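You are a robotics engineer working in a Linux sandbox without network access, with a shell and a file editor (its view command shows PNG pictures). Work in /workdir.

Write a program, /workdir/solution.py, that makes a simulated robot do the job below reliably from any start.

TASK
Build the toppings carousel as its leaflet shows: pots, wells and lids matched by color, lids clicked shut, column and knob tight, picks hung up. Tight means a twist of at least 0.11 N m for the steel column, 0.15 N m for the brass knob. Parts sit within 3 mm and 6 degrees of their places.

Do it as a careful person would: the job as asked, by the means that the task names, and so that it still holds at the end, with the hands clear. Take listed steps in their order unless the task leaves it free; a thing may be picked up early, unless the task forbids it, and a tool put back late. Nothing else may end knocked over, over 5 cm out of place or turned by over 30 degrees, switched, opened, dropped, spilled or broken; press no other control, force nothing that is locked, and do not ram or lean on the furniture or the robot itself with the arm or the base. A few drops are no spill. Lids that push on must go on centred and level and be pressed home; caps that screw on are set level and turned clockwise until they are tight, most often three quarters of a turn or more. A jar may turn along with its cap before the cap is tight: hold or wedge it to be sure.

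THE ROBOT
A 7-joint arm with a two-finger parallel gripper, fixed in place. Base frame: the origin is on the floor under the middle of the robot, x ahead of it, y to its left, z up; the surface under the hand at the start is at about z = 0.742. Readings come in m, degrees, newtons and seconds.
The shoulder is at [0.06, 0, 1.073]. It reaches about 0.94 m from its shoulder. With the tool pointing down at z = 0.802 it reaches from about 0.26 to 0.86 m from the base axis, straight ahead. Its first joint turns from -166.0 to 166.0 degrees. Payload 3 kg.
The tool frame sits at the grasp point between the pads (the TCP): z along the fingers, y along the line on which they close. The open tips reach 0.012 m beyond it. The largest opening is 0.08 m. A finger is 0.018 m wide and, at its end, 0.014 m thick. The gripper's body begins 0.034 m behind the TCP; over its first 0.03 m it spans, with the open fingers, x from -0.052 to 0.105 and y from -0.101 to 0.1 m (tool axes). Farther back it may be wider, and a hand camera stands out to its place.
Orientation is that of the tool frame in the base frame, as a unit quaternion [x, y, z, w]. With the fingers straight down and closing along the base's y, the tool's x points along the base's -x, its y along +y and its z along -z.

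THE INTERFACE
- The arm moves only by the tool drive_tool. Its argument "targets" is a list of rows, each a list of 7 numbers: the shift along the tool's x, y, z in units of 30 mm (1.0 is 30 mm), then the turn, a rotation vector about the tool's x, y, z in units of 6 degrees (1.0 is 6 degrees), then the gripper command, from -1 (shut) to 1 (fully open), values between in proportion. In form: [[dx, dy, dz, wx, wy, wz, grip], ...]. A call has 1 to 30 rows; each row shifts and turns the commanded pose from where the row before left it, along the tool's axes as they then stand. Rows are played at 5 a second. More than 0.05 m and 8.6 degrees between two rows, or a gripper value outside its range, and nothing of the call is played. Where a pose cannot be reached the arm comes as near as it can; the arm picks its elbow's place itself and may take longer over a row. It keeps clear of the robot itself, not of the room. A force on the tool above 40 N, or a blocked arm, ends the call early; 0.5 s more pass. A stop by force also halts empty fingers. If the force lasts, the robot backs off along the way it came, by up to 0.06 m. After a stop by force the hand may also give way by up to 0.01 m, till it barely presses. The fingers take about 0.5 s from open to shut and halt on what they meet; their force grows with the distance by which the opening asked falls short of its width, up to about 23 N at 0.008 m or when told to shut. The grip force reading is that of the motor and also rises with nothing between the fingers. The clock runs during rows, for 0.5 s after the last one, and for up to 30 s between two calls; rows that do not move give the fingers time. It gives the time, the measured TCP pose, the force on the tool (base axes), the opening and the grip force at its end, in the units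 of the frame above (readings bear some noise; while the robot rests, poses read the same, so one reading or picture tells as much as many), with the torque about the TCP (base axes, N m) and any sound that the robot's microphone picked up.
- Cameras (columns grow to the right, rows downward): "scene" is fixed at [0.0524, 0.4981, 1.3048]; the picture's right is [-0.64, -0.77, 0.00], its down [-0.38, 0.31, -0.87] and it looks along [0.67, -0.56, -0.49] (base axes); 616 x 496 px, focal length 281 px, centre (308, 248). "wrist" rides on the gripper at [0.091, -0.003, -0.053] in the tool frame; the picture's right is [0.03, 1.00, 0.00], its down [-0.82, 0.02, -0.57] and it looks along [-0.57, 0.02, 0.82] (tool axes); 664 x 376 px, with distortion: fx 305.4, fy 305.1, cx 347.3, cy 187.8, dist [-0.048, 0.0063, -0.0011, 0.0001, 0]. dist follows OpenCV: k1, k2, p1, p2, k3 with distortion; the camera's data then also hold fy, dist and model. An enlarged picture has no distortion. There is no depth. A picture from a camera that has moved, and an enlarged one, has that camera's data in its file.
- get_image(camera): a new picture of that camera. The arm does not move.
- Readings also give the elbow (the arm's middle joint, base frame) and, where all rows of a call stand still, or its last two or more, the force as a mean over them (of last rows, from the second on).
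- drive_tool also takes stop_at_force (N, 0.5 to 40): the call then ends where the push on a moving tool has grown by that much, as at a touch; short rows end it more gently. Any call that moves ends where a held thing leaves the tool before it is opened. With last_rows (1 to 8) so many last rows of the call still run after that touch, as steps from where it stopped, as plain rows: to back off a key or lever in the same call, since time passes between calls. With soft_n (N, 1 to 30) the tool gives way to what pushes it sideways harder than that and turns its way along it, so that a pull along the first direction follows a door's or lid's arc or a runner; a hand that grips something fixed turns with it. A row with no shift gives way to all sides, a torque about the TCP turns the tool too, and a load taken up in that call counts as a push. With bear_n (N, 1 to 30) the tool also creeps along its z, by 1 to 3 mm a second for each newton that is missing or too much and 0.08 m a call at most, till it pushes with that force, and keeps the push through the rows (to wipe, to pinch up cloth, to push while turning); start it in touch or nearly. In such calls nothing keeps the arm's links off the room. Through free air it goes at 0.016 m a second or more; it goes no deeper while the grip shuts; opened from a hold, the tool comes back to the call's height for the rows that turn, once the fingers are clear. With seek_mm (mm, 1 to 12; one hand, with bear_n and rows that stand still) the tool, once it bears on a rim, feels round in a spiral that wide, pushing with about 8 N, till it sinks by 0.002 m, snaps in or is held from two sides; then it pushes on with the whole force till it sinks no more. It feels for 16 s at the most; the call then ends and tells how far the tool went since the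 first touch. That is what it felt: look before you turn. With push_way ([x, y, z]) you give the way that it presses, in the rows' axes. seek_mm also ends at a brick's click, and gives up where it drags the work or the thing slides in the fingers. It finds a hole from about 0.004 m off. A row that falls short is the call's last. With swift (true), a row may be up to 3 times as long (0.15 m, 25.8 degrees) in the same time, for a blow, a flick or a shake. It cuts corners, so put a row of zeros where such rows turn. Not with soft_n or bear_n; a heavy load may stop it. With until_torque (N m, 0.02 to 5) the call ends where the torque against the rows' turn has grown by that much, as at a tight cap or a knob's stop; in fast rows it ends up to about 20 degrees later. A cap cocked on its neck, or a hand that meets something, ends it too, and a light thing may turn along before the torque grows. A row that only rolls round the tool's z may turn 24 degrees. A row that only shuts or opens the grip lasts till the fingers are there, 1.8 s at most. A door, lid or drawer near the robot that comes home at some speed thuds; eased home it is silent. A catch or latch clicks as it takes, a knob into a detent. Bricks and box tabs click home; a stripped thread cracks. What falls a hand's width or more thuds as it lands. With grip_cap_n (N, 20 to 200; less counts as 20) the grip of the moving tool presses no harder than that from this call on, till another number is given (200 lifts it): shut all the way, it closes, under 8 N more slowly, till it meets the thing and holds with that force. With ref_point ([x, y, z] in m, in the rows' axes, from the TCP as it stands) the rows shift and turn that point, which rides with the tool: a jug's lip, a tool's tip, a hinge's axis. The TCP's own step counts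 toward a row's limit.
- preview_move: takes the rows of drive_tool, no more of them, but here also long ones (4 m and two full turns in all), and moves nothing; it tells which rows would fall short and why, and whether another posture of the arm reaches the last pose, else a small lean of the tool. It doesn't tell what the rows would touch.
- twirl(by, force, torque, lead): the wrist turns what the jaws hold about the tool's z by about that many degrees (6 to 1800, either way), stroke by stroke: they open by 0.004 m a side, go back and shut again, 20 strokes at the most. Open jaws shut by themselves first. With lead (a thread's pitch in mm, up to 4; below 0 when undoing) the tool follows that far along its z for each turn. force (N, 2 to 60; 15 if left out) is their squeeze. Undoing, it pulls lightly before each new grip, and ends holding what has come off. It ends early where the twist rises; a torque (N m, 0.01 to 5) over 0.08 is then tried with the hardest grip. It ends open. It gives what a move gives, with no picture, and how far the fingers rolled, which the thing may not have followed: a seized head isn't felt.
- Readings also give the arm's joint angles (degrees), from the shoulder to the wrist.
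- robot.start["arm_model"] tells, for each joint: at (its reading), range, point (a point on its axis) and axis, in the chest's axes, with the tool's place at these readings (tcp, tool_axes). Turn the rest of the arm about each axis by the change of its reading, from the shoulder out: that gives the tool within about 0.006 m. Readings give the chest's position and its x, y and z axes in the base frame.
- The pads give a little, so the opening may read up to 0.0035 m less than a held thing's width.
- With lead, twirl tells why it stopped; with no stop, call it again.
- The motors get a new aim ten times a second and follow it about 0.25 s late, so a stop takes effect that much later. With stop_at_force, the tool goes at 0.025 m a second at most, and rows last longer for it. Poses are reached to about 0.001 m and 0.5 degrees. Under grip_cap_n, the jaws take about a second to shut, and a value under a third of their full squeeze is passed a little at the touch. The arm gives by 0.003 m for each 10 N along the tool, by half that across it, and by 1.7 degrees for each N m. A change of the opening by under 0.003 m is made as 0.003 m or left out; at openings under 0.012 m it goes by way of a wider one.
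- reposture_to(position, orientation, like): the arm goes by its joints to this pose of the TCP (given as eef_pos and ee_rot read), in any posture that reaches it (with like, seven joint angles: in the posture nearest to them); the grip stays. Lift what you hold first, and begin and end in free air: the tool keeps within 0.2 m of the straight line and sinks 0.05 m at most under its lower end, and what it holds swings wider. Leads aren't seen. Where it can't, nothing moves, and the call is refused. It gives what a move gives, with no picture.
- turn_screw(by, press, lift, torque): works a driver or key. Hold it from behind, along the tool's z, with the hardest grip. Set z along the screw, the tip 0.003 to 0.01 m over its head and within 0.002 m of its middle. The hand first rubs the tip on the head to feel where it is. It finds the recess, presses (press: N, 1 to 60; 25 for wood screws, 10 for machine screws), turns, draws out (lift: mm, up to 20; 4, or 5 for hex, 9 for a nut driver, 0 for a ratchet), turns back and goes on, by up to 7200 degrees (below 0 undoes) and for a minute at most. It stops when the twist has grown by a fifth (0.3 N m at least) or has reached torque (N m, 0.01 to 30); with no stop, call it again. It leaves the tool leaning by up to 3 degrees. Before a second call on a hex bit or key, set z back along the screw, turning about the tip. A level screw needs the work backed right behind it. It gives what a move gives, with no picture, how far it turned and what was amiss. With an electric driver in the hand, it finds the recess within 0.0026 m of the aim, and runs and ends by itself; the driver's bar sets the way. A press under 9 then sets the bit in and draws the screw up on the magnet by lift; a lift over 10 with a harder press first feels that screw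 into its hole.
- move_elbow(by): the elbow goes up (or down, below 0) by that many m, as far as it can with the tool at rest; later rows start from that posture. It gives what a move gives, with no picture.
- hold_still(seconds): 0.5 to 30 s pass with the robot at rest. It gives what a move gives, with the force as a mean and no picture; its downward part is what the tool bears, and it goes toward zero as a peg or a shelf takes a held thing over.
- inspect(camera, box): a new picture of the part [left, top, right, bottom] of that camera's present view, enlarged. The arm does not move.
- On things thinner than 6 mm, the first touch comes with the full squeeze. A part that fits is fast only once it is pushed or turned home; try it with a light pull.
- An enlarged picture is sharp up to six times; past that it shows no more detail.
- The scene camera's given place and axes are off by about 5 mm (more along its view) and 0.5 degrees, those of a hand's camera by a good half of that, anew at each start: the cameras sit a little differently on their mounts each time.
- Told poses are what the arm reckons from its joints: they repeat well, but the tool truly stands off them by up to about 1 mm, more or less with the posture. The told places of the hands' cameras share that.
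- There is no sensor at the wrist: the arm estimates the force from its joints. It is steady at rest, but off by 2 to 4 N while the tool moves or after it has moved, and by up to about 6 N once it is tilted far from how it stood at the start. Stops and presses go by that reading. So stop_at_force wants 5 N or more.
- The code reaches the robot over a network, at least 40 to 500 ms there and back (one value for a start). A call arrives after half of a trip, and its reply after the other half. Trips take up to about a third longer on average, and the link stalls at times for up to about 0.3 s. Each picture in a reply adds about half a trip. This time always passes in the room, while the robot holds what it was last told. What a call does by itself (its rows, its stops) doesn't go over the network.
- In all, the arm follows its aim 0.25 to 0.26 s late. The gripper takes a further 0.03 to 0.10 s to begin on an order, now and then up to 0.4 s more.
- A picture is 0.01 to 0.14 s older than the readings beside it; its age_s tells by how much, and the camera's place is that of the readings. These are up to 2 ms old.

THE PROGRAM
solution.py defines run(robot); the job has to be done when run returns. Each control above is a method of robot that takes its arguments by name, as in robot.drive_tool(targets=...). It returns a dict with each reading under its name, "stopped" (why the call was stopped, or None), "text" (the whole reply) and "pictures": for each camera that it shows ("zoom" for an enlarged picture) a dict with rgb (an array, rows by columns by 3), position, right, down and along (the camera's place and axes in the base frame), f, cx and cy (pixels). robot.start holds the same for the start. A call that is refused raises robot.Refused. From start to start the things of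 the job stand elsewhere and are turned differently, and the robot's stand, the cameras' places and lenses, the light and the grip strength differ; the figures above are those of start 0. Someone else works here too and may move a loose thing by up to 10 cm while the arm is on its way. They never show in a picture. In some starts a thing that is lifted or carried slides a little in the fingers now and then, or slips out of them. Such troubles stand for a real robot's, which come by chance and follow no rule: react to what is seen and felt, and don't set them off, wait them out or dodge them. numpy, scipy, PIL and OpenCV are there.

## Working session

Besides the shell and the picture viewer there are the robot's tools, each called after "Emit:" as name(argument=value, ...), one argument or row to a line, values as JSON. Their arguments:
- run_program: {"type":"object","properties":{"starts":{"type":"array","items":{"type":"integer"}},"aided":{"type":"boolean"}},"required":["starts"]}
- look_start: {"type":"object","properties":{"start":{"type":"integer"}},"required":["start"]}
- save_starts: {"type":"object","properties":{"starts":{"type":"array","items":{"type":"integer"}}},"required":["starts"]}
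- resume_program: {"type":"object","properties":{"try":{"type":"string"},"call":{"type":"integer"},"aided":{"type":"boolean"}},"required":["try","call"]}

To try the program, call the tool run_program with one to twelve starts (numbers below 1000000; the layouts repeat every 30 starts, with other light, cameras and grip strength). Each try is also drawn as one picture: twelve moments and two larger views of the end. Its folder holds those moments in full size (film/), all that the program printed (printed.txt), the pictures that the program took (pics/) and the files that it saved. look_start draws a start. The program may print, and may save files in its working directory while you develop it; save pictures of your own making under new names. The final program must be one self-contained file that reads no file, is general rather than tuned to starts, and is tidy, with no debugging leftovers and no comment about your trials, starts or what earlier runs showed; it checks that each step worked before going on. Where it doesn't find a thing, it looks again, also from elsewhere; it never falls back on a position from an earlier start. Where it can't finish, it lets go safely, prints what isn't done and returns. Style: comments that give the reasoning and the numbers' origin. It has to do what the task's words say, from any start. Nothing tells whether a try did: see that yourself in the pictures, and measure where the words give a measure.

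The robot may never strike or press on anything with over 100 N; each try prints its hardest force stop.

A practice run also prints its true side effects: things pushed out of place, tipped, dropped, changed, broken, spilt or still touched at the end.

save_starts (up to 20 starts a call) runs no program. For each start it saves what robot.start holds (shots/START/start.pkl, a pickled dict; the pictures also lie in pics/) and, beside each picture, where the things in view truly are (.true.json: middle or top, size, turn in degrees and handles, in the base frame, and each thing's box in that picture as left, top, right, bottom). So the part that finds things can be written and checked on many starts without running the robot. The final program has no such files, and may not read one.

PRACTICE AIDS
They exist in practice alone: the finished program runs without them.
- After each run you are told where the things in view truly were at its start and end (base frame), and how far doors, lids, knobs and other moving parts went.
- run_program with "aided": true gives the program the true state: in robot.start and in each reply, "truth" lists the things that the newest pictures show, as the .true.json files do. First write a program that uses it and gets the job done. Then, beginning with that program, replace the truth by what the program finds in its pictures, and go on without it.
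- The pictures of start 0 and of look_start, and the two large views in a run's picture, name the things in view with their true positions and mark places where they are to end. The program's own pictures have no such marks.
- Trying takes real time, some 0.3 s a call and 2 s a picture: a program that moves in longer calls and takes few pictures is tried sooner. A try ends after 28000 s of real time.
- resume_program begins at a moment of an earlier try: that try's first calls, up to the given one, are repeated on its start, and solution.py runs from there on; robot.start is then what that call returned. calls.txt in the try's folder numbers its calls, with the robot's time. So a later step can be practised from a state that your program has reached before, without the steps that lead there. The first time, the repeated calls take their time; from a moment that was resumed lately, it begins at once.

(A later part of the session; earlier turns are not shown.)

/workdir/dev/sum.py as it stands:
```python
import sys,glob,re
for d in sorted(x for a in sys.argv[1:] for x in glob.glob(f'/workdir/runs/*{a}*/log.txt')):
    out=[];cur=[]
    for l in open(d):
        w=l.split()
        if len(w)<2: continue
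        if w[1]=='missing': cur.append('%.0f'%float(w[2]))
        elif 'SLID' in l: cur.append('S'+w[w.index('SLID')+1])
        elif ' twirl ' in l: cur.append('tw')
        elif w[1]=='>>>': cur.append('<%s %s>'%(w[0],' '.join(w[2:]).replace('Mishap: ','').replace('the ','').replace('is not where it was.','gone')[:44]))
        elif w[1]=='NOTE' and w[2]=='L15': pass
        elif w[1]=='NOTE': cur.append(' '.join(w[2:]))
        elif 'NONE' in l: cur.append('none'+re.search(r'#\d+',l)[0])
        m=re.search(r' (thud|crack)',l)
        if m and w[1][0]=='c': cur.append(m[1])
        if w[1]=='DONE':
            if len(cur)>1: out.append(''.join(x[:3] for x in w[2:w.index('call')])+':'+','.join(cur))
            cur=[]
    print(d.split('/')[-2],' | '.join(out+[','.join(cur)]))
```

Emit:
run_program(
  starts=[131,132,133,134,135,136,137,138,139,140,141,144],
  aided=true,
)

```text
start 131: the program ran to its end; ended at 1526 s after 811 calls; force stops 0; side effects: none; picture: runs/030_start131/film.png
truly, at the start (base frame, m): carousel base middle [0.632, 0.227, 0.78], turned -88.0 degrees; brass ring middle [0.581, -0.054, 0.75], turned 152.0 degrees; bamboo turntable middle [0.719, 0.481, 0.76], turned -59.0 degrees; pick hanger middle [0.508, 0.226, 0.752], turned -1.0 degrees; red topping pot middle [0.493, 0.547, 0.769], turned -91.0 degrees; blue topping pot middle [0.38, 0.374, 0.769], turned 104.0 degrees; green topping pot middle [0.555, 0.382, 0.769], turned -77.0 degrees; yellow topping pot middle [0.585, 0.49, 0.769], turned -61.0 degrees; purple topping pot middle [0.476, 0.391, 0.769], turned 114.0 degrees; fruit pick middle [0.719, 0.07, 0.793], turned -56.0 degrees; fruit pick middle [0.718, 0.024, 0.793], turned -29.0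 degrees; fruit pick middle [0.716, -0.021, 0.793], turned 108.0 degrees; steel column middle [0.735, 0.223, 0.8], turned 75.0 degrees; brass knob middle [0.763, 0.314, 0.756], turned -173.0 degrees; red pot lid middle [0.425, 0.166, 0.751], turned 63.0 degrees; blue pot lid middle [0.791, -0.081, 0.751], turned -167.0 degrees
truly, at the end (base frame, m): carousel base middle [0.633, 0.226, 0.78], turned -90.0 degrees; bamboo turntable middle [0.633, 0.225, 0.788], turned -76.0 degrees; pick hanger middle [0.633, 0.226, 0.899], turned -63.0 degrees; red topping pot middle [0.574, 0.212, 0.803], turned -122.0 degrees; blue topping pot middle [0.628, 0.166, 0.803], turned 145.0 degrees; green topping pot middle [0.69, 0.203, 0.803], turned -126.0 degrees; yellow topping pot middle [0.673, 0.272, 0.803], turned 8.0 degrees; purple topping pot middle [0.601, 0.277, 0.803], turned -111.0 degrees; fruit pick middle [0.719, 0.07, 0.793], turned -56.0 degrees; fruit pick middle [0.718, 0.024, 0.793], turned -29.0 degrees; fruit pick middle [0.716, -0.021, 0.793], turned 108.0 degrees; steel column middle [0.633, 0.226, 0.861], turned -51.0 degrees; brass knob middle [0.633, 0.226, 0.924], turned -112.0 degrees; red pot lid middle [0.574, 0.212, 0.827], turned 15.0 degrees; blue pot lid middle [0.628, 0.166, 0.827], turned -174.0 degrees; green pot lid middle [0.69, 0.203, 0.827], turned 113.0 degrees
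1526 >>> Not done: knob, first pick, second pick, third pick.

start 132: the program ran to its end; ended at 2430 s after 1237 calls; force stops 0; side effects: none; picture: runs/030_start132/film.png
truly, at the start (base frame, m): carousel base middle [0.482, 0.288, 0.772], turned 120.0 degrees; brass ring middle [0.531, 0.154, 0.741], turned 28.0 degrees; bamboo turntable middle [0.762, 0.466, 0.752], turned -86.0 degrees; pick hanger middle [0.664, 0.158, 0.744], turned 174.0 degrees; red topping pot middle [0.502, 0.466, 0.761], turned -113.0 degrees; blue topping pot middle [0.317, 0.337, 0.761], turned 146.0 degrees; green topping pot middle [0.606, 0.494, 0.761], turned -81.0 degrees; yellow topping pot middle [0.519, 0.561, 0.761], turned -135.0 degrees; purple topping pot middle [0.53, 0.401, 0.761], turned 87.0 degrees; fruit pick middle [0.734, 0.079, 0.786], turned 45.0 degrees; fruit pick middle [0.767, 0.046, 0.786], turned -94.0 degrees; fruit pick middle [0.8, 0.012, 0.786], turned -35.0 degrees; steel column middle [0.775, 0.243, 0.793], turned 77.0 degrees; brass knob middle [0.698, 0.258, 0.748], turned 49.0 degrees; red pot lid middle [0.444, 0.102, 0.742], turned -18.0 degrees; blue pot lid middle [0.56, -0.08, 0.742], turned -28.0 degrees
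truly, at the end (base frame, m): bamboo turntable middle [0.48, 0.287, 0.781], turned -127.0 degrees; pick hanger middle [0.48, 0.288, 0.896], turned -164.0 degrees; red topping pot middle [0.431, 0.326, 0.797], turned -134.0 degrees; blue topping pot middle [0.43, 0.253, 0.797], turned 130.0 degrees; green topping pot middle [0.498, 0.228, 0.797], turned -113.0 degrees; yellow topping pot middle [0.544, 0.286, 0.797], turned -78.0 degrees; purple topping pot middle [0.502, 0.347, 0.797], turned 125.0 degrees; fruit pick middle [0.734, 0.079, 0.786], turned 45.0 degrees; fruit pick middle [0.767, 0.046, 0.786], turned -94.0 degrees; fruit pick middle [0.8, 0.012, 0.786], turned -35.0 degrees; steel column middle [0.481, 0.288, 0.857], turned -58.0 degrees; brass knob middle [0.731, 0.298, 0.747], turned -6.0 degrees; red pot lid middle [0.431, 0.326, 0.822], turned -140.0 degrees; blue pot lid middle [0.43, 0.253, 0.822], turned -78.0 degrees; green pot lid middle [0.498, 0.228, 0.822], turned -30.0 degrees; yellow pot lid middle [0.544, 0.286, 0.822], turned -174.0 degrees
2429 >>> Not done: knob, first pick, second pick, third pick.

start 133: the program ran to its end; ended at 287 s after 119 calls; force stops 0; side effects: carousel bearing was dropped, not set down; picture: runs/030_start133/film.png
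truly, at the start (base frame, m): carousel base middle [0.655, 0.047, 0.766], turned 9.0 degrees; brass ring middle [0.656, -0.075, 0.737], turned -97.0 degrees; bamboo turntable middle [0.797, 0.323, 0.747], turned -108.0 degrees; pick hanger middle [0.357, 0.054, 0.739], turned 179.0 degrees; red topping pot middle [0.623, 0.173, 0.756], turned -65.0 degrees; blue topping pot middle [0.509, 0.278, 0.756], turned 98.0 degrees; green topping pot middle [0.478, 0.133, 0.756], turned 64.0 degrees; yellow topping pot middle [0.566, 0.358, 0.756], turned -29.0 degrees; purple topping pot middle [0.381, 0.346, 0.756], turned 80.0 degrees; fruit pick middle [0.709, -0.268, 0.778], turned 121.0 degrees; fruit pick middle [0.686, -0.304, 0.778], turned 41.0 degrees; fruit pick middle [0.664, -0.341, 0.778], turned -79.0 degrees; steel column middle [0.727, -0.137, 0.785], turned 67.0 degrees; brass knob middle [0.799, 0.063, 0.743], turned -42.0 degrees; red pot lid middle [0.384, -0.179, 0.738], turned -167.0 degrees; blue pot lid middle [0.483, 0.043, 0.738], turned -31.0 degrees
truly, at the end (base frame, m): carousel base middle [0.654, 0.046, 0.766], turned 9.0 degrees; brass ring middle [0.655, 0.047, 0.753], turned -97.0 degrees; bamboo turntable middle [0.886, 0.357, 0.747], turned -109.0 degrees; pick hanger middle [0.357, 0.054, 0.739], turned 179.0 degrees; red topping pot middle [0.623, 0.173, 0.756], turned -65.0 degrees; blue topping pot middle [0.509, 0.278, 0.756], turned 98.0 degrees; green topping pot middle [0.478, 0.133, 0.756], turned 64.0 degrees; yellow topping pot middle [0.566, 0.358, 0.756], turned -29.0 degrees; purple topping pot middle [0.381, 0.346, 0.756], turned 80.0 degrees; fruit pick middle [0.709, -0.268, 0.778], turned 121.0 degrees; fruit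 pick middle [0.686, -0.304, 0.778], turned 41.0 degrees; fruit pick middle [0.664, -0.341, 0.778], turned -79.0 degrees; steel column middle [0.727, -0.137, 0.785], turned 67.0 degrees; brass knob middle [0.765, 0.185, 0.743], turned -34.0 degrees; red pot lid middle [0.384, -0.179, 0.738], turned -167.0 degrees; blue pot lid middle [0.483, 0.043, 0.738], turned -31.0 degrees
 287 >>> Not done: turntable, column, red pot, blue pot, green pot, yellow pot, purple pot

start 134: the program ran to its end; ended at 1414 s after 754 calls; force stops 0; side effects: carousel crown was dropped, not set down; picture: runs/030_start134/film.png
truly, at the start (base frame, m): carousel base middle [0.547, 0.127, 0.778], turned 120.0 degrees; brass ring middle [0.616, -0.162, 0.748], turned -100.0 degrees; bamboo turntable middle [0.79, 0.357, 0.758], turned -52.0 degrees; pick hanger middle [0.567, -0.038, 0.75], turned -132.0 degrees; red topping pot middle [0.503, 0.389, 0.768], turned 78.0 degrees; blue topping pot middle [0.623, 0.413, 0.768], turned 86.0 degrees; green topping pot middle [0.52, 0.241, 0.768], turned -138.0 degrees; yellow topping pot middle [0.506, 0.462, 0.768], turned 99.0 degrees; purple topping pot middle [0.628, 0.274, 0.768], turned 90.0 degrees; fruit pick middle [0.806, -0.043, 0.792], turned 113.0 degrees; fruit pick middle [0.798, -0.088, 0.792], turned -5.0 degrees; fruit pick middle [0.789, -0.133, 0.792], turned 177.0 degrees; steel column middle [0.826, 0.096, 0.799], turned 69.0 degrees; brass knob middle [0.805, 0.232, 0.754], turned -10.0 degrees; red pot lid middle [0.401, -0.016, 0.749], turned 143.0 degrees; blue pot lid middle [0.721, 0.072, 0.749], turned 19.0 degrees
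truly, at the end (base frame, m): bamboo turntable middle [0.547, 0.127, 0.787], turned -56.0 degrees; pick hanger middle [0.576, 0.015, 0.75], turned 156.0 degrees; red topping pot middle [0.495, 0.094, 0.803], turned 31.0 degrees; blue topping pot middle [0.563, 0.069, 0.803], turned -149.0 degrees; green topping pot middle [0.608, 0.125, 0.803], turned -118.0 degrees; yellow topping pot middle [0.568, 0.186, 0.803], turned -164.0 degrees; purple topping pot middle [0.498, 0.166, 0.803], turned 40.0 degrees; fruit pick middle [0.806, -0.043, 0.792], turned 113.0 degrees; fruit pick middle [0.798, -0.088, 0.792], turned -5.0 degrees; fruit pick middle [0.789, -0.133, 0.792], turned 177.0 degrees; steel column middle [0.546, 0.128, 0.861], turned 38.0 degrees; brass knob middle [0.805, 0.232, 0.754], turned -10.0 degrees; red pot lid middle [0.495, 0.094, 0.827], turned 61.0 degrees; blue pot lid middle [0.563, 0.069, 0.827], turned 13.0 degrees; green pot lid middle [0.608, 0.125, 0.827], turned -142.0 degrees; yellow pot lid middle [0.568, 0.186, 0.827], turned 103.0 degrees
1413 >>> Not done: hanger, knob, first pick, second pick, third pick.

start 135: the program ran to its end; ended at 625 s after 239 calls; force stops 0; side effects: carousel bearing was dropped, not set down; picture: runs/030_start135/film.png
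truly, at the start (base frame, m): carousel base middle [0.564, 0.206, 0.769], turned -74.0 degrees; brass ring middle [0.604, -0.099, 0.741], turned 159.0 degrees; bamboo turntable middle [0.737, 0.538, 0.751], turned 4.0 degrees; pick hanger middle [0.564, 0.051, 0.743], turned -163.0 degrees; red topping pot middle [0.579, 0.409, 0.759], turned -138.0 degrees; blue topping pot middle [0.545, 0.486, 0.759], turned 6.0 degrees; green topping pot middle [0.428, 0.408, 0.759], turned 148.0 degrees; yellow topping pot middle [0.403, 0.328, 0.759], turned 171.0 degrees; purple topping pot middle [0.522, 0.36, 0.759], turned -57.0 degrees; fruit pick middle [0.679, -0.053, 0.782], turned 31.0 degrees; fruit pick middle [0.688, -0.095, 0.782], turned 104.0 degrees; fruit pick middle [0.697, -0.137, 0.782], turned 65.0 degrees; steel column middle [0.708, 0.063, 0.788], turned 59.0 degrees; brass knob middle [0.67, 0.247, 0.747], turned 6.0 degrees; red pot lid middle [0.75, 0.128, 0.742], turned 161.0 degrees; blue pot lid middle [0.466, -0.09, 0.742], turned 3.0 degrees
truly, at the end (base frame, m): bamboo turntable middle [0.565, 0.206, 0.777], turned 2.0 degrees; pick hanger middle [0.564, 0.051, 0.743], turned -163.0 degrees; red topping pot middle [0.579, 0.409, 0.759], turned -138.0 degrees; blue topping pot middle [0.545, 0.486, 0.759], turned 6.0 degrees; green topping pot middle [0.428, 0.408, 0.759], turned 148.0 degrees; yellow topping pot middle [0.403, 0.328, 0.759], turned 171.0 degrees; purple topping pot middle [0.522, 0.36, 0.759], turned -57.0 degrees; fruit pick middle [0.679, -0.053, 0.782], turned 31.0 degrees; fruit pick middle [0.688, -0.095, 0.782], turned 104.0 degrees; fruit pick middle [0.697, -0.137, 0.782], turned 65.0 degrees; steel column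 middle [0.435, 0.147, 0.745], turned -21.0 degrees; brass knob middle [0.67, 0.247, 0.747], turned 6.0 degrees; red pot lid middle [0.75, 0.128, 0.742], turned 161.0 degrees; blue pot lid middle [0.466, -0.09, 0.742], turned 3.0 degrees; green pot lid middle [0.377, 0.179, 0.742], turned -18.0 degrees; yellow pot lid middle [0.482, -0.021, 0.742], turned 115.0 degrees
 624 >>> Not done: column, red pot, blue pot, green pot, yellow pot, purple pot, red lid,

start 136: the program ran to its end; ended at 1808 s after 1027 calls; force stops 0; side effects: carousel pick was dropped, not set down; picture: runs/030_start136/film.png
truly, at the start (base frame, m): carousel base middle [0.597, -0.315, 0.774], turned -110.0 degrees; brass ring middle [0.513, -0.369, 0.746], turned 60.0 degrees; bamboo turntable middle [0.896, -0.208, 0.756], turned 136.0 degrees; pick hanger middle [0.41, -0.459, 0.748], turned -109.0 degrees; red topping pot middle [0.777, -0.098, 0.764], turned -88.0 degrees; blue topping pot middle [0.717, -0.109, 0.764], turned -156.0 degrees; green topping pot middle [0.554, -0.057, 0.764], turned -99.0 degrees; yellow topping pot middle [0.758, 0.044, 0.764], turned -180.0 degrees; purple topping pot middle [0.63, -0.155, 0.764], turned 55.0 degrees; fruit pick middle [0.593, -0.484, 0.786], turned 115.0 degrees; fruit pick middle [0.578, -0.523, 0.786], turned -79.0 degrees; fruit pick middle [0.564, -0.562, 0.786], turned -166.0 degrees; steel column middle [0.683, -0.364, 0.792], turned 89.0 degrees; brass knob middle [0.753, -0.349, 0.752], turned 110.0 degrees; red pot lid middle [0.462, -0.648, 0.747], turned -142.0 degrees; blue pot lid middle [0.415, -0.208, 0.747], turned -84.0 degrees
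truly, at the end (base frame, m): bamboo turntable middle [0.595, -0.313, 0.782], turned 113.0 degrees; pick hanger middle [0.595, -0.314, 0.883], turned -92.0 degrees; red topping pot middle [0.646, -0.292, 0.796], turned -176.0 degrees; blue topping pot middle [0.59, -0.259, 0.796], turned -139.0 degrees; green topping pot middle [0.542, -0.301, 0.796], turned -61.0 degrees; yellow topping pot middle [0.566, -0.361, 0.796], turned -171.0 degrees; purple topping pot middle [0.632, -0.356, 0.796], turned -122.0 degrees; fruit pick middle [0.605, -0.35, 0.785], turned 149.0 degrees; fruit pick middle [0.578, -0.523, 0.786], turned -79.0 degrees; fruit pick middle [0.564, -0.562, 0.786], turned -166.0 degrees; steel column middle [0.595, -0.315, 0.849], turned 140.0 degrees; brass knob middle [0.595, -0.315, 0.902], turned -149.0 degrees; red pot lid middle [0.646, -0.292, 0.817], turned -51.0 degrees; blue pot lid middle [0.59, -0.259, 0.817], turned 151.0 degrees; green pot lid middle [0.542, -0.301, 0.817], turned 11.0 degrees; yellow pot lid middle [0.566, -0.361, 0.817], turned -138.0 degrees
1807 >>> Not done: first pick, second pick, third pick.

start 137: the program ran to its end; ended at 2105 s after 949 calls; force stops 0; side effects: none; picture: runs/030_start137/film.png
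truly, at the start (base frame, m): carousel base middle [0.538, 0.273, 0.772], turned -103.0 degrees; brass ring middle [0.624, 0.097, 0.742], turned -124.0 degrees; bamboo turntable middle [0.768, 0.498, 0.752], turned -92.0 degrees; pick hanger middle [0.576, -0.149, 0.744], turned 38.0 degrees; red topping pot middle [0.632, 0.399, 0.762], turned 88.0 degrees; blue topping pot middle [0.607, 0.617, 0.762], turned 68.0 degrees; green topping pot middle [0.491, 0.405, 0.762], turned 99.0 degrees; yellow topping pot middle [0.525, 0.494, 0.762], turned -12.0 degrees; purple topping pot middle [0.625, 0.535, 0.762], turned 98.0 degrees; fruit pick middle [0.837, 0.003, 0.786], turned -150.0 degrees; fruit pick middle [0.821, -0.041, 0.786], turned -157.0 degrees; fruit pick middle [0.805, -0.084, 0.786], turned 140.0 degrees; steel column middle [0.766, 0.287, 0.793], turned 141.0 degrees; brass knob middle [0.659, 0.273, 0.748], turned 72.0 degrees; red pot lid middle [0.689, 0.191, 0.742], turned 58.0 degrees; blue pot lid middle [0.333, 0.097, 0.742], turned -70.0 degrees
truly, at the end (base frame, m): bamboo turntable middle [0.536, 0.266, 0.781], turned -73.0 degrees; pick hanger middle [0.536, 0.267, 0.895], turned 89.0 degrees; red topping pot middle [0.476, 0.249, 0.797], turned 43.0 degrees; blue topping pot middle [0.536, 0.206, 0.797], turned 86.0 degrees; green topping pot middle [0.595, 0.246, 0.797], turned 93.0 degrees; yellow topping pot middle [0.573, 0.317, 0.797], turned 42.0 degrees; purple topping pot middle [0.502, 0.318, 0.797], turned -97.0 degrees; fruit pick middle [0.526, 0.286, 0.885], turned -43.0 degrees; fruit pick middle [0.762, 0.046, 0.742], turned -51.0 degrees; fruit pick middle [0.558, 0.267, 0.885], turned 109.0 degrees; steel column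 middle [0.536, 0.268, 0.856], turned -4.0 degrees; brass knob middle [0.536, 0.268, 0.916], turned 159.0 degrees; red pot lid middle [0.476, 0.249, 0.821], turned 37.0 degrees; blue pot lid middle [0.536, 0.206, 0.821], turned -49.0 degrees; green pot lid middle [0.595, 0.246, 0.821], turned 117.0 degrees; yellow pot lid middle [0.573, 0.317, 0.821], turned 21.0 degrees
2105 >>> Not done: third pick.

start 138: the program ran to its end; ended at 1494 s after 762 calls; force stops 0; side effects: none; picture: runs/030_start138/film.png
truly, at the start (base frame, m): carousel base middle [0.388, 0.265, 0.783], turned -154.0 degrees; brass ring middle [0.53, 0.133, 0.752], turned -65.0 degrees; bamboo turntable middle [0.484, 0.646, 0.763], turned 50.0 degrees; pick hanger middle [0.555, 0.462, 0.754], turned -44.0 degrees; red topping pot middle [0.303, 0.434, 0.772], turned 53.0 degrees; blue topping pot middle [0.188, 0.627, 0.772], turned -11.0 degrees; green topping pot middle [0.404, 0.511, 0.772], turned 52.0 degrees; yellow topping pot middle [0.297, 0.555, 0.772], turned -146.0 degrees; purple topping pot middle [0.249, 0.496, 0.772], turned -67.0 degrees; fruit pick middle [0.747, 0.434, 0.797], turned 85.0 degrees; fruit pick middle [0.776, 0.396, 0.797], turned 51.0 degrees; fruit pick middle [0.804, 0.358, 0.797], turned -144.0 degrees; steel column middle [0.664, 0.537, 0.804], turned 159.0 degrees; brass knob middle [0.487, 0.434, 0.759], turned -1.0 degrees; red pot lid middle [0.73, 0.208, 0.753], turned -155.0 degrees; blue pot lid middle [0.547, 0.192, 0.753], turned 33.0 degrees
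truly, at the end (base frame, m): bamboo turntable middle [0.388, 0.266, 0.792], turned 38.0 degrees; pick hanger middle [0.413, 0.306, 0.837], turned -53.0 degrees; red topping pot middle [0.426, 0.217, 0.808], turned 62.0 degrees; blue topping pot middle [0.447, 0.287, 0.808], turned 98.0 degrees; green topping pot middle [0.385, 0.329, 0.808], turned 126.0 degrees; yellow topping pot middle [0.328, 0.283, 0.808], turned 16.0 degrees; purple topping pot middle [0.353, 0.214, 0.808], turned -67.0 degrees; fruit pick middle [0.748, 0.434, 0.797], turned 87.0 degrees; fruit pick middle [0.777, 0.397, 0.797], turned 53.0 degrees; fruit pick middle [0.807, 0.361, 0.797], turned -141.0 degrees; steel column middle [0.387, 0.265, 0.868], turned 124.0 degrees; brass knob middle [0.487, 0.434, 0.759], turned -1.0 degrees; red pot lid middle [0.426, 0.217, 0.833], turned -136.0 degrees; blue pot lid middle [0.447, 0.287, 0.833], turned 72.0 degrees; green pot lid middle [0.385, 0.329, 0.833], turned -23.0 degrees; yellow pot lid middle [0.328, 0.283, 0.833], turned -171.0 degrees
1493 >>> Not done: hanger, knob, first pick, second pick, third pick.

start 139: the program ran to its end; ended at 1154 s after 734 calls; force stops 0; side effects: none; picture: runs/030_start139/film.png
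truly, at the start (base frame, m): carousel base middle [0.589, 0.202, 0.777], turned -66.0 degrees; brass ring middle [0.497, 0.124, 0.749], turned -163.0 degrees; bamboo turntable middle [0.789, 0.443, 0.759], turned -63.0 degrees; pick hanger middle [0.672, -0.039, 0.751], turned 73.0 degrees; red topping pot middle [0.517, 0.382, 0.767], turned 115.0 degrees; blue topping pot middle [0.616, 0.359, 0.767], turned 97.0 degrees; green topping pot middle [0.613, 0.439, 0.767], turned 138.0 degrees; yellow topping pot middle [0.382, 0.267, 0.767], turned -72.0 degrees; purple topping pot middle [0.576, 0.567, 0.767], turned 97.0 degrees; steel column middle [0.787, 0.183, 0.797], turned 69.0 degrees; brass knob middle [0.75, 0.283, 0.755], turned -87.0 degrees; red pot lid middle [0.419, -0.117, 0.75], turned 167.0 degrees; blue pot lid middle [0.701, 0.023, 0.75], turned -126.0 degrees; green pot lid middle [0.5, -0.031, 0.75], turned -83.0 degrees; yellow pot lid middle [0.761, 0.108, 0.75], turned 114.0 degrees; purple pot lid middle [0.757, 0.044, 0.75], turned -117.0 degrees
truly, at the end (base frame, m): bamboo turntable middle [0.589, 0.201, 0.786], turned -85.0 degrees; pick hanger middle [0.6, 0.168, 0.833], turned -62.0 degrees; red topping pot middle [0.532, 0.197, 0.8], turned 121.0 degrees; blue topping pot middle [0.576, 0.146, 0.8], turned -99.0 degrees; green topping pot middle [0.638, 0.171, 0.8], turned -138.0 degrees; yellow topping pot middle [0.632, 0.239, 0.8], turned -49.0 degrees; purple topping pot middle [0.567, 0.255, 0.8], turned -104.0 degrees; fruit pick middle [0.84, -0.048, 0.79], turned -158.0 degrees; fruit pick middle [0.855, -0.088, 0.79], turned -21.0 degrees; fruit pick middle [0.87, -0.129, 0.79], turned -8.0 degrees; steel column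 middle [0.589, 0.202, 0.855], turned -144.0 degrees; brass knob middle [0.75, 0.283, 0.755], turned -87.0 degrees; red pot lid middle [0.532, 0.197, 0.823], turned 81.0 degrees; blue pot lid middle [0.576, 0.146, 0.823], turned -115.0 degrees; green pot lid middle [0.638, 0.171, 0.823], turned 7.0 degrees; yellow pot lid middle [0.632, 0.239, 0.823], turned -148.0 degrees
1154 >>> Not done: hanger, knob, first pick, second pick, third pick.

start 140: the program ran to its end; ended at 1493 s after 810 calls; force stops 0; side effects: none; picture: runs/030_start140/film.png
truly, at the start (base frame, m): carousel base middle [0.533, 0.16, 0.779], turned -9.0 degrees; brass ring middle [0.575, -0.098, 0.752], turned -68.0 degrees; bamboo turntable middle [0.754, 0.295, 0.761], turned -56.0 degrees; pick hanger middle [0.525, -0.023, 0.754], turned -39.0 degrees; red topping pot middle [0.582, 0.41, 0.77], turned 104.0 degrees; blue topping pot middle [0.581, 0.273, 0.77], turned 75.0 degrees; green topping pot middle [0.39, 0.454, 0.77], turned 95.0 degrees; yellow topping pot middle [0.475, 0.252, 0.77], turned 42.0 degrees; purple topping pot middle [0.509, 0.363, 0.77], turned 77.0 degrees; fruit pick middle [0.776, -0.055, 0.791], turned 133.0 degrees; fruit pick middle [0.764, -0.095, 0.791], turned -114.0 degrees; fruit pick middle [0.751, -0.135, 0.791], turned -73.0 degrees; steel column middle [0.75, 0.091, 0.798], turned 120.0 degrees; brass knob middle [0.63, 0.054, 0.757], turned 87.0 degrees; red pot lid middle [0.618, -0.047, 0.752], turned 105.0 degrees; blue pot lid middle [0.587, -0.245, 0.752], turned 43.0 degrees
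truly, at the end (base frame, m): bamboo turntable middle [0.531, 0.157, 0.787], turned -57.0 degrees; pick hanger middle [0.531, 0.159, 0.888], turned -24.0 degrees; red topping pot middle [0.484, 0.128, 0.801], turned 123.0 degrees; green topping pot middle [0.586, 0.155, 0.801], turned 127.0 degrees; yellow topping pot middle [0.551, 0.21, 0.801], turned 52.0 degrees; purple topping pot middle [0.488, 0.193, 0.801], turned -164.0 degrees; fruit pick middle [0.776, -0.055, 0.791], turned 133.0 degrees; fruit pick middle [0.751, -0.135, 0.791], turned -73.0 degrees; steel column middle [0.531, 0.159, 0.854], turned 9.0 degrees; brass knob middle [0.531, 0.159, 0.912], turned 129.0 degrees; red pot lid middle [0.484, 0.128, 0.823], turned 148.0 degrees; green pot lid middle [0.586, 0.155, 0.823], turned 128.0 degrees; yellow pot lid middle [0.551, 0.21, 0.823], turned 147.0 degrees; purple pot lid middle [0.488, 0.193, 0.823], turned -153.0 degrees; address label middle [0.584, -0.533, 0.822], turned -87.0 degrees; label feeder middle [0.61, -0.532, 0.784], turned -87.0 degrees
1493 >>> Not done: knob, first pick, second pick, third pick.

start 141: the program ran to its end; ended at 431 s after 231 calls; force stops 2, the hardest at 40 N; side effects: none; picture: runs/030_start141/film.png
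truly, at the start (base frame, m): carousel base middle [0.604, 0.231, 0.782], turned -148.0 degrees; brass ring middle [0.651, 0.061, 0.752], turned 30.0 degrees; bamboo turntable middle [0.808, 0.487, 0.762], turned 174.0 degrees; pick hanger middle [0.637, -0.152, 0.754], turned 97.0 degrees; red topping pot middle [0.659, 0.509, 0.771], turned 2.0 degrees; blue topping pot middle [0.674, 0.421, 0.771], turned 82.0 degrees; green topping pot middle [0.477, 0.548, 0.771], turned -72.0 degrees; yellow topping pot middle [0.516, 0.621, 0.771], turned 102.0 degrees; purple topping pot middle [0.434, 0.421, 0.771], turned 111.0 degrees; fruit pick middle [0.726, -0.02, 0.795], turned 37.0 degrees; fruit pick middle [0.74, -0.064, 0.795], turned 9.0 degrees; fruit pick middle [0.754, -0.109, 0.795], turned 113.0 degrees; steel column middle [0.782, 0.255, 0.803], turned 113.0 degrees; brass knob middle [0.7, 0.247, 0.758], turned 1.0 degrees; red pot lid middle [0.465, 0.131, 0.752], turned 16.0 degrees; blue pot lid middle [0.549, 0.109, 0.752], turned 82.0 degrees
truly, at the end (base frame, m): carousel base middle [0.604, 0.231, 0.782], turned -148.0 degrees; brass ring middle [0.604, 0.231, 0.768], turned 49.0 degrees; bamboo turntable middle [0.81, 0.488, 0.762], turned 177.0 degrees; pick hanger middle [0.637, -0.152, 0.754], turned 97.0 degrees; red topping pot middle [0.659, 0.509, 0.771], turned 2.0 degrees; blue topping pot middle [0.674, 0.421, 0.771], turned 82.0 degrees; green topping pot middle [0.477, 0.548, 0.771], turned -72.0 degrees; yellow topping pot middle [0.516, 0.621, 0.771], turned 102.0 degrees; purple topping pot middle [0.434, 0.421, 0.771], turned 111.0 degrees; fruit pick middle [0.726, -0.02, 0.795], turned 37.0 degrees; fruit pick middle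 [0.74, -0.064, 0.795], turned 9.0 degrees; fruit pick middle [0.754, -0.109, 0.795], turned 113.0 degrees; steel column middle [0.782, 0.255, 0.803], turned 113.0 degrees; brass knob middle [0.771, 0.166, 0.758], turned 35.0 degrees; red pot lid middle [0.465, 0.131, 0.752], turned 16.0 degrees; blue pot lid middle [0.549, 0.109, 0.752], turned 82.0 degrees
 431 >>> Not done: turntable, column, red pot, blue pot, green pot, yellow pot, purple pot

start 144: the program ran to its end; ended at 1513 s after 821 calls; force stops 1, the hardest at 40 N; side effects: none; picture: runs/030_start144/film.png
truly, at the start (base frame, m): carousel base middle [0.593, 0.197, 0.774], turned -39.0 degrees; brass ring middle [0.363, 0.029, 0.743], turned 125.0 degrees; bamboo turntable middle [0.747, 0.429, 0.754], turned -161.0 degrees; pick hanger middle [0.443, 0.104, 0.745], turned -100.0 degrees; red topping pot middle [0.438, 0.226, 0.763], turned 42.0 degrees; blue topping pot middle [0.5, 0.456, 0.763], turned 113.0 degrees; green topping pot middle [0.581, 0.3, 0.763], turned -154.0 degrees; yellow topping pot middle [0.351, 0.271, 0.763], turned -100.0 degrees; purple topping pot middle [0.484, 0.364, 0.763], turned -162.0 degrees; fruit pick middle [0.791, -0.085, 0.788], turned -16.0 degrees; fruit pick middle [0.778, -0.132, 0.788], turned 154.0 degrees; fruit pick middle [0.766, -0.178, 0.788], turned 67.0 degrees; steel column middle [0.765, 0.047, 0.796], turned 117.0 degrees; brass knob middle [0.739, 0.2, 0.75], turned -38.0 degrees; red pot lid middle [0.527, -0.046, 0.744], turned -166.0 degrees; blue pot lid middle [0.444, -0.112, 0.744], turned -171.0 degrees
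truly, at the end (base frame, m): bamboo turntable middle [0.59, 0.197, 0.784], turned -149.0 degrees; pick hanger middle [0.592, 0.198, 0.901], turned -97.0 degrees; red topping pot middle [0.558, 0.252, 0.8], turned 12.0 degrees; blue topping pot middle [0.529, 0.184, 0.8], turned 98.0 degrees; green topping pot middle [0.584, 0.134, 0.8], turned -101.0 degrees; yellow topping pot middle [0.65, 0.171, 0.8], turned -23.0 degrees; purple topping pot middle [0.634, 0.246, 0.8], turned -101.0 degrees; fruit pick middle [0.802, 0.023, 0.743], turned -171.0 degrees; fruit pick middle [0.778, -0.132, 0.788], turned 154.0 degrees; fruit pick middle [0.606, 0.216, 0.89], turned 99.0 degrees; steel column middle [0.592, 0.197, 0.861], turned 172.0 degrees; brass knob middle [0.592, 0.197, 0.922], turned 16.0 degrees; red pot lid middle [0.558, 0.252, 0.825], turned 46.0 degrees; blue pot lid middle [0.529, 0.184, 0.826], turned -142.0 degrees; green pot lid middle [0.584, 0.134, 0.825], turned 150.0 degrees; yellow pot lid middle [0.65, 0.171, 0.825], turned -54.0 degrees
1513 >>> Not done: second pick, third pick.
```

```bash
cd /workdir && ls src dev && wc -l src/*.py && python3 dev/sum.py 030_ | sed 's/T-\?0\.[0-9]*,\?//g; s/none#[0-9]*,none/none/g' | cut -c1-700
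```

```text
dev:
cl.sh
ed.py
err.py
h.py
he0.npy
lg.sh
lib0.py
m1.py
m2.py
m3.py
map.py
meas.py
mk.sh
mont.py
plan.py
sh.py
sum.py
t_drop.py
t_fall.py
t_hand.py
t_ident.py
t_log.py
t_perch.py
t_res.py
t_slid.py
t_survey.py
two.sh

src:
p1_shapes.py
p2_vision.py
p3_table.py
p4_arm.py
p5_bench.py
p6_hands.py
p7_job.py
  331 src/p1_shapes.py
  296 src/p2_vision.py
  143 src/p3_table.py
  190 src/p4_arm.py
  282 src/p5_bench.py
  198 src/p6_hands.py
  397 src/p7_job.py
 1837 total
030_start131 tur:put-column0,put-lid0,put-hanger0,put-knob0,L12,0 | col:6,caught,tw,tw, | grepot:DROP122,<616 it slipped out of fingers.>,<669 it slipped out of fingers.>,L-8,put-pot90,L-44,put-pot6,S1.1,-1 | yellid:thud,DROP91,<1100 it slipped out of fingers.>,none#151,L-12,1 | purlid:S4.1,3 | han:27,1 | DROP0,<1352 it slipped out of fingers.>,<1458 no way to knob.>,<1469 no way to knob.>,<1480 no way to knob.>,<1490 no way to knob.>,<1501 no way to knob.>,<1512 no way to knob.>,<1512 Stopped: knob failed 7 times.>,<1526 Not done: knob, first pick, second pick, thi>
030_start132 tur:put-pot0,L22,-0 | col:DROP185,<253 it slipped out of fingers.>,11,5,caught,tw,tw, | grepot:none#61,<587 green pot gone>,-0 | blulid:DROP330,<846 it slipped out of fingers.>,1 | DROP147,<1184 it slipped out of fingers.>,L-48,put-knob106,L-28,put-knob90,L-28,put-knob90,L-24,put-knob90,L-28,put-knob90,<1428 no room to bring knob to its place.>,L-24,put-knob90,L-24,put-knob90,L-24,put-knob90,L-24,put-knob90,L-28,put-knob90,<1621 no room to bring knob to its place.>,L-24,put-knob90,L-24,put-knob90,L-28,put-knob90,L-24,put-knob90,L-28,put-knob90,<1819 no room to bring knob to its place.>,L-24,put-knob90,L-28,put-knob90,L-24,put-knob90,L-24,put-knob90,L-24,put-knob90,<2016 no room 
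030_start133 rin:DROP0,<127 it slipped out of fingers.> | put-knob0,none#13,<169 turntable gone>,<201 no room to draw turntable nearer.>,<220 no room to draw turntable nearer.>,<232 no room to draw turntable nearer.>,<245 no room to draw turntable nearer.>,<258 no room to draw turntable nearer.>,<270 no room to draw turntable nearer.>,<270 Stopped: turntable failed 7 times.>,<287 Not done: turntable, column, red pot, blue p>
030_start134 tur:put-pot0,L12,0 | col:DROP126,<234 it slipped out of fingers.>,none#35,<299 column gone>,L-20,put-column90,S1.5,L-48,put-column0,5,caught,tw,tw, | blulid:DROP161,<922 it slipped out of fingers.>,-1 | purlid:S5.0,0 | DROP82,<1187 it slipped out of fingers.>,none#168,<1243 hand met something.>,<1274 hand met something.>,<1304 hand met something.>,<1336 hand met something.>,<1370 hand met something.>,<1403 hand met something.>,<1403 Stopped: hanger failed 7 times.>,<1413 Not done: hanger, knob, first pick, second p>
030_start135 rin:DROP1,<117 it slipped out of fingers.> | tur:L30,S0.7,S0.7,-0 | DROP0,<197 it slipped out of fingers.>,none#26,none#39,<303 column gone>,none#46,<363 column gone>,none#53,<425 column gone>,none#60,<486 column gone>,none#67,<547 column gone>,none#74,<609 column gone>,<609 Stopped: column failed 7 times.>,<624 Not done: column, red pot, blue pot, green p>
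030_start136 rin:DROP63,<115 it slipped out of fingers.>,none#8,10 | tur:put-column0,L22,19,1 | col:DROP73,<291 it slipped out of fingers.>,none#43,5,caught,tw,tw, | kno:thud,DROP0,<1034 it slipped out of fingers.>,none#166,<1084 knob lies other way up.>,L12,put-knob0,11,11,11,11,11,11,11,11,11,11,11,11,10,11,11,<1251 knob does not go in.>,put-knob0,<1277 knob lies other way up.>,L-48,put-knob98,L-36,put-knob90,L-44,put-knob12,11,8,caught,tw,tw,tw, | thud,DROP14,<1646 it slipped out of fingers.>,none#239,<1742 no way to first pick.>,<1753 no way to first pick.>,<1763 no way to first pick.>,<1774 no way to first pick.>,<1784 no way to first pick.>,<1794 no way to first pick.>,<1794 Stopped: f
030_start137 tur:L30,S4.3,0 | col:5,caught,tw,tw, | grepot:<551 it slipped out of fingers.>,L-52,-0 | purlid:S1.2,2 | han:thud,DROP216,<1070 it slipped out of fingers.>,1 | kno:L22,put-knob0,DROP34,<1206 it slipped out of fingers.>,none#158,L28,put-knob106,L4,put-knob90,L8,put-knob90,L12,put-knob90,L28,put-knob12,<1431 no room to bring knob to its place.>,8,caught,tw,tw,tw, | thud,DROP157,<1878 it slipped out of fingers.>,L-20,thud,DROP81,<1934 it slipped out of fingers.>,none#231,<2041 no way to third pick.>,<2053 no way to third pick.>,<2065 no way to third pick.>,<2076 no way to third pick.>,<2088 no way to third pick.>,<2088 Stopped: third pick failed 7 times.>,<2105 Not done: third pick
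030_start138 rin:<120 it slipped out of fingers.>,none#8,none#13,<178 ring gone>,L12,12 | tur:put-lid0,DROP304,<368 it slipped out of fingers.>,S3.2,0 | col:L12,put-column0,5,caught,tw,tw, | grelid:DROP174,<1027 it slipped out of fingers.>,S1.3,-1 | DROP1,<1258 it slipped out of fingers.>,none#192,<1337 hand met something.>,<1369 hand met something.>,<1397 hand met something.>,<1425 hand met something.>,<1455 hand met something.>,<1482 hand met something.>,<1482 Stopped: hanger failed 7 times.>,<1493 Not done: hanger, knob, first pick, second p>
030_start139 rin:DROP48,<108 it slipped out of fingers.>,none#8,11 | tur:L22,1 | col:5,caught,tw,tw, | blupot:DROP57,<435 it slipped out of fingers.>,8,8,8,8,8,8,8,8,8,7,8,7,7,8,8,<557 blue pot does not go in.>,put-pot0,-0 | DROP1,<1024 it slipped out of fingers.>,none#172,<1058 no way to hanger.>,<1099 no way to hanger.>,<1109 no way to hanger.>,<1120 no way to hanger.>,<1130 no way to hanger.>,<1140 no way to hanger.>,<1140 Stopped: hanger failed 7 times.>,<1154 Not done: hanger, knob, first pick, second p>
030_start140 tur:put-pot0,-0 | col:4,caught,tw,tw, | grelid:L30,-0 | yellid:DROP56,<726 it slipped out of fingers.>,none#113,1 | han:26,0 | DROP1,<945 it slipped out of fingers.>,none#163,<1062 knob gone>,<1143 knob is not to be seen.>,<1236 knob is not to be seen.>,<1318 knob is not to be seen.>,<1401 knob is not to be seen.>,<1484 knob is not to be seen.>,<1484 Stopped: knob failed 7 times.>,<1493 Not done: knob, first pick, second pick, thi>
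030_start141 put-knob0,L-40,<183 it slipped out of fingers.>,put-knob0,<243 no room to draw turntable nearer.>,put-knob0,<280 no room to draw turntable nearer.>,put-knob0,<314 no room to draw turntable nearer.>,put-knob0,<349 no room to draw turntable nearer.>,put-knob0,<383 no room to draw turntable nearer.>,put-knob0,<417 no room to draw turntable nearer.>,<417 Stopped: turntable failed 7 times.>,<431 Not done: turntable, column, red pot, blue p>
030_start144 rin:none#1,<101 ring gone>,10 | tur:put-pot0,put-knob0,L12,thud,DROP107,<238 it slipped out of fingers.>,put-knob0,0 | col:DROP122,<352 it slipped out of fingers.>,5,caught,tw,tw, | kno:thud,DROP138,<1078 it slipped out of fingers.>,7,caught,tw,tw,tw, | thud,DROP234,<1421 it slipped out of fingers.>,<1449 no way to second pick.>,<1460 no way to second pick.>,<1470 no way to second pick.>,<1480 no way to second pick.>,<1490 no way to second pick.>,<1500 no way to second pick.>,<1500 Stopped: second pick failed 7 times.>,<1513 Not done: second pick, third pick.>
```

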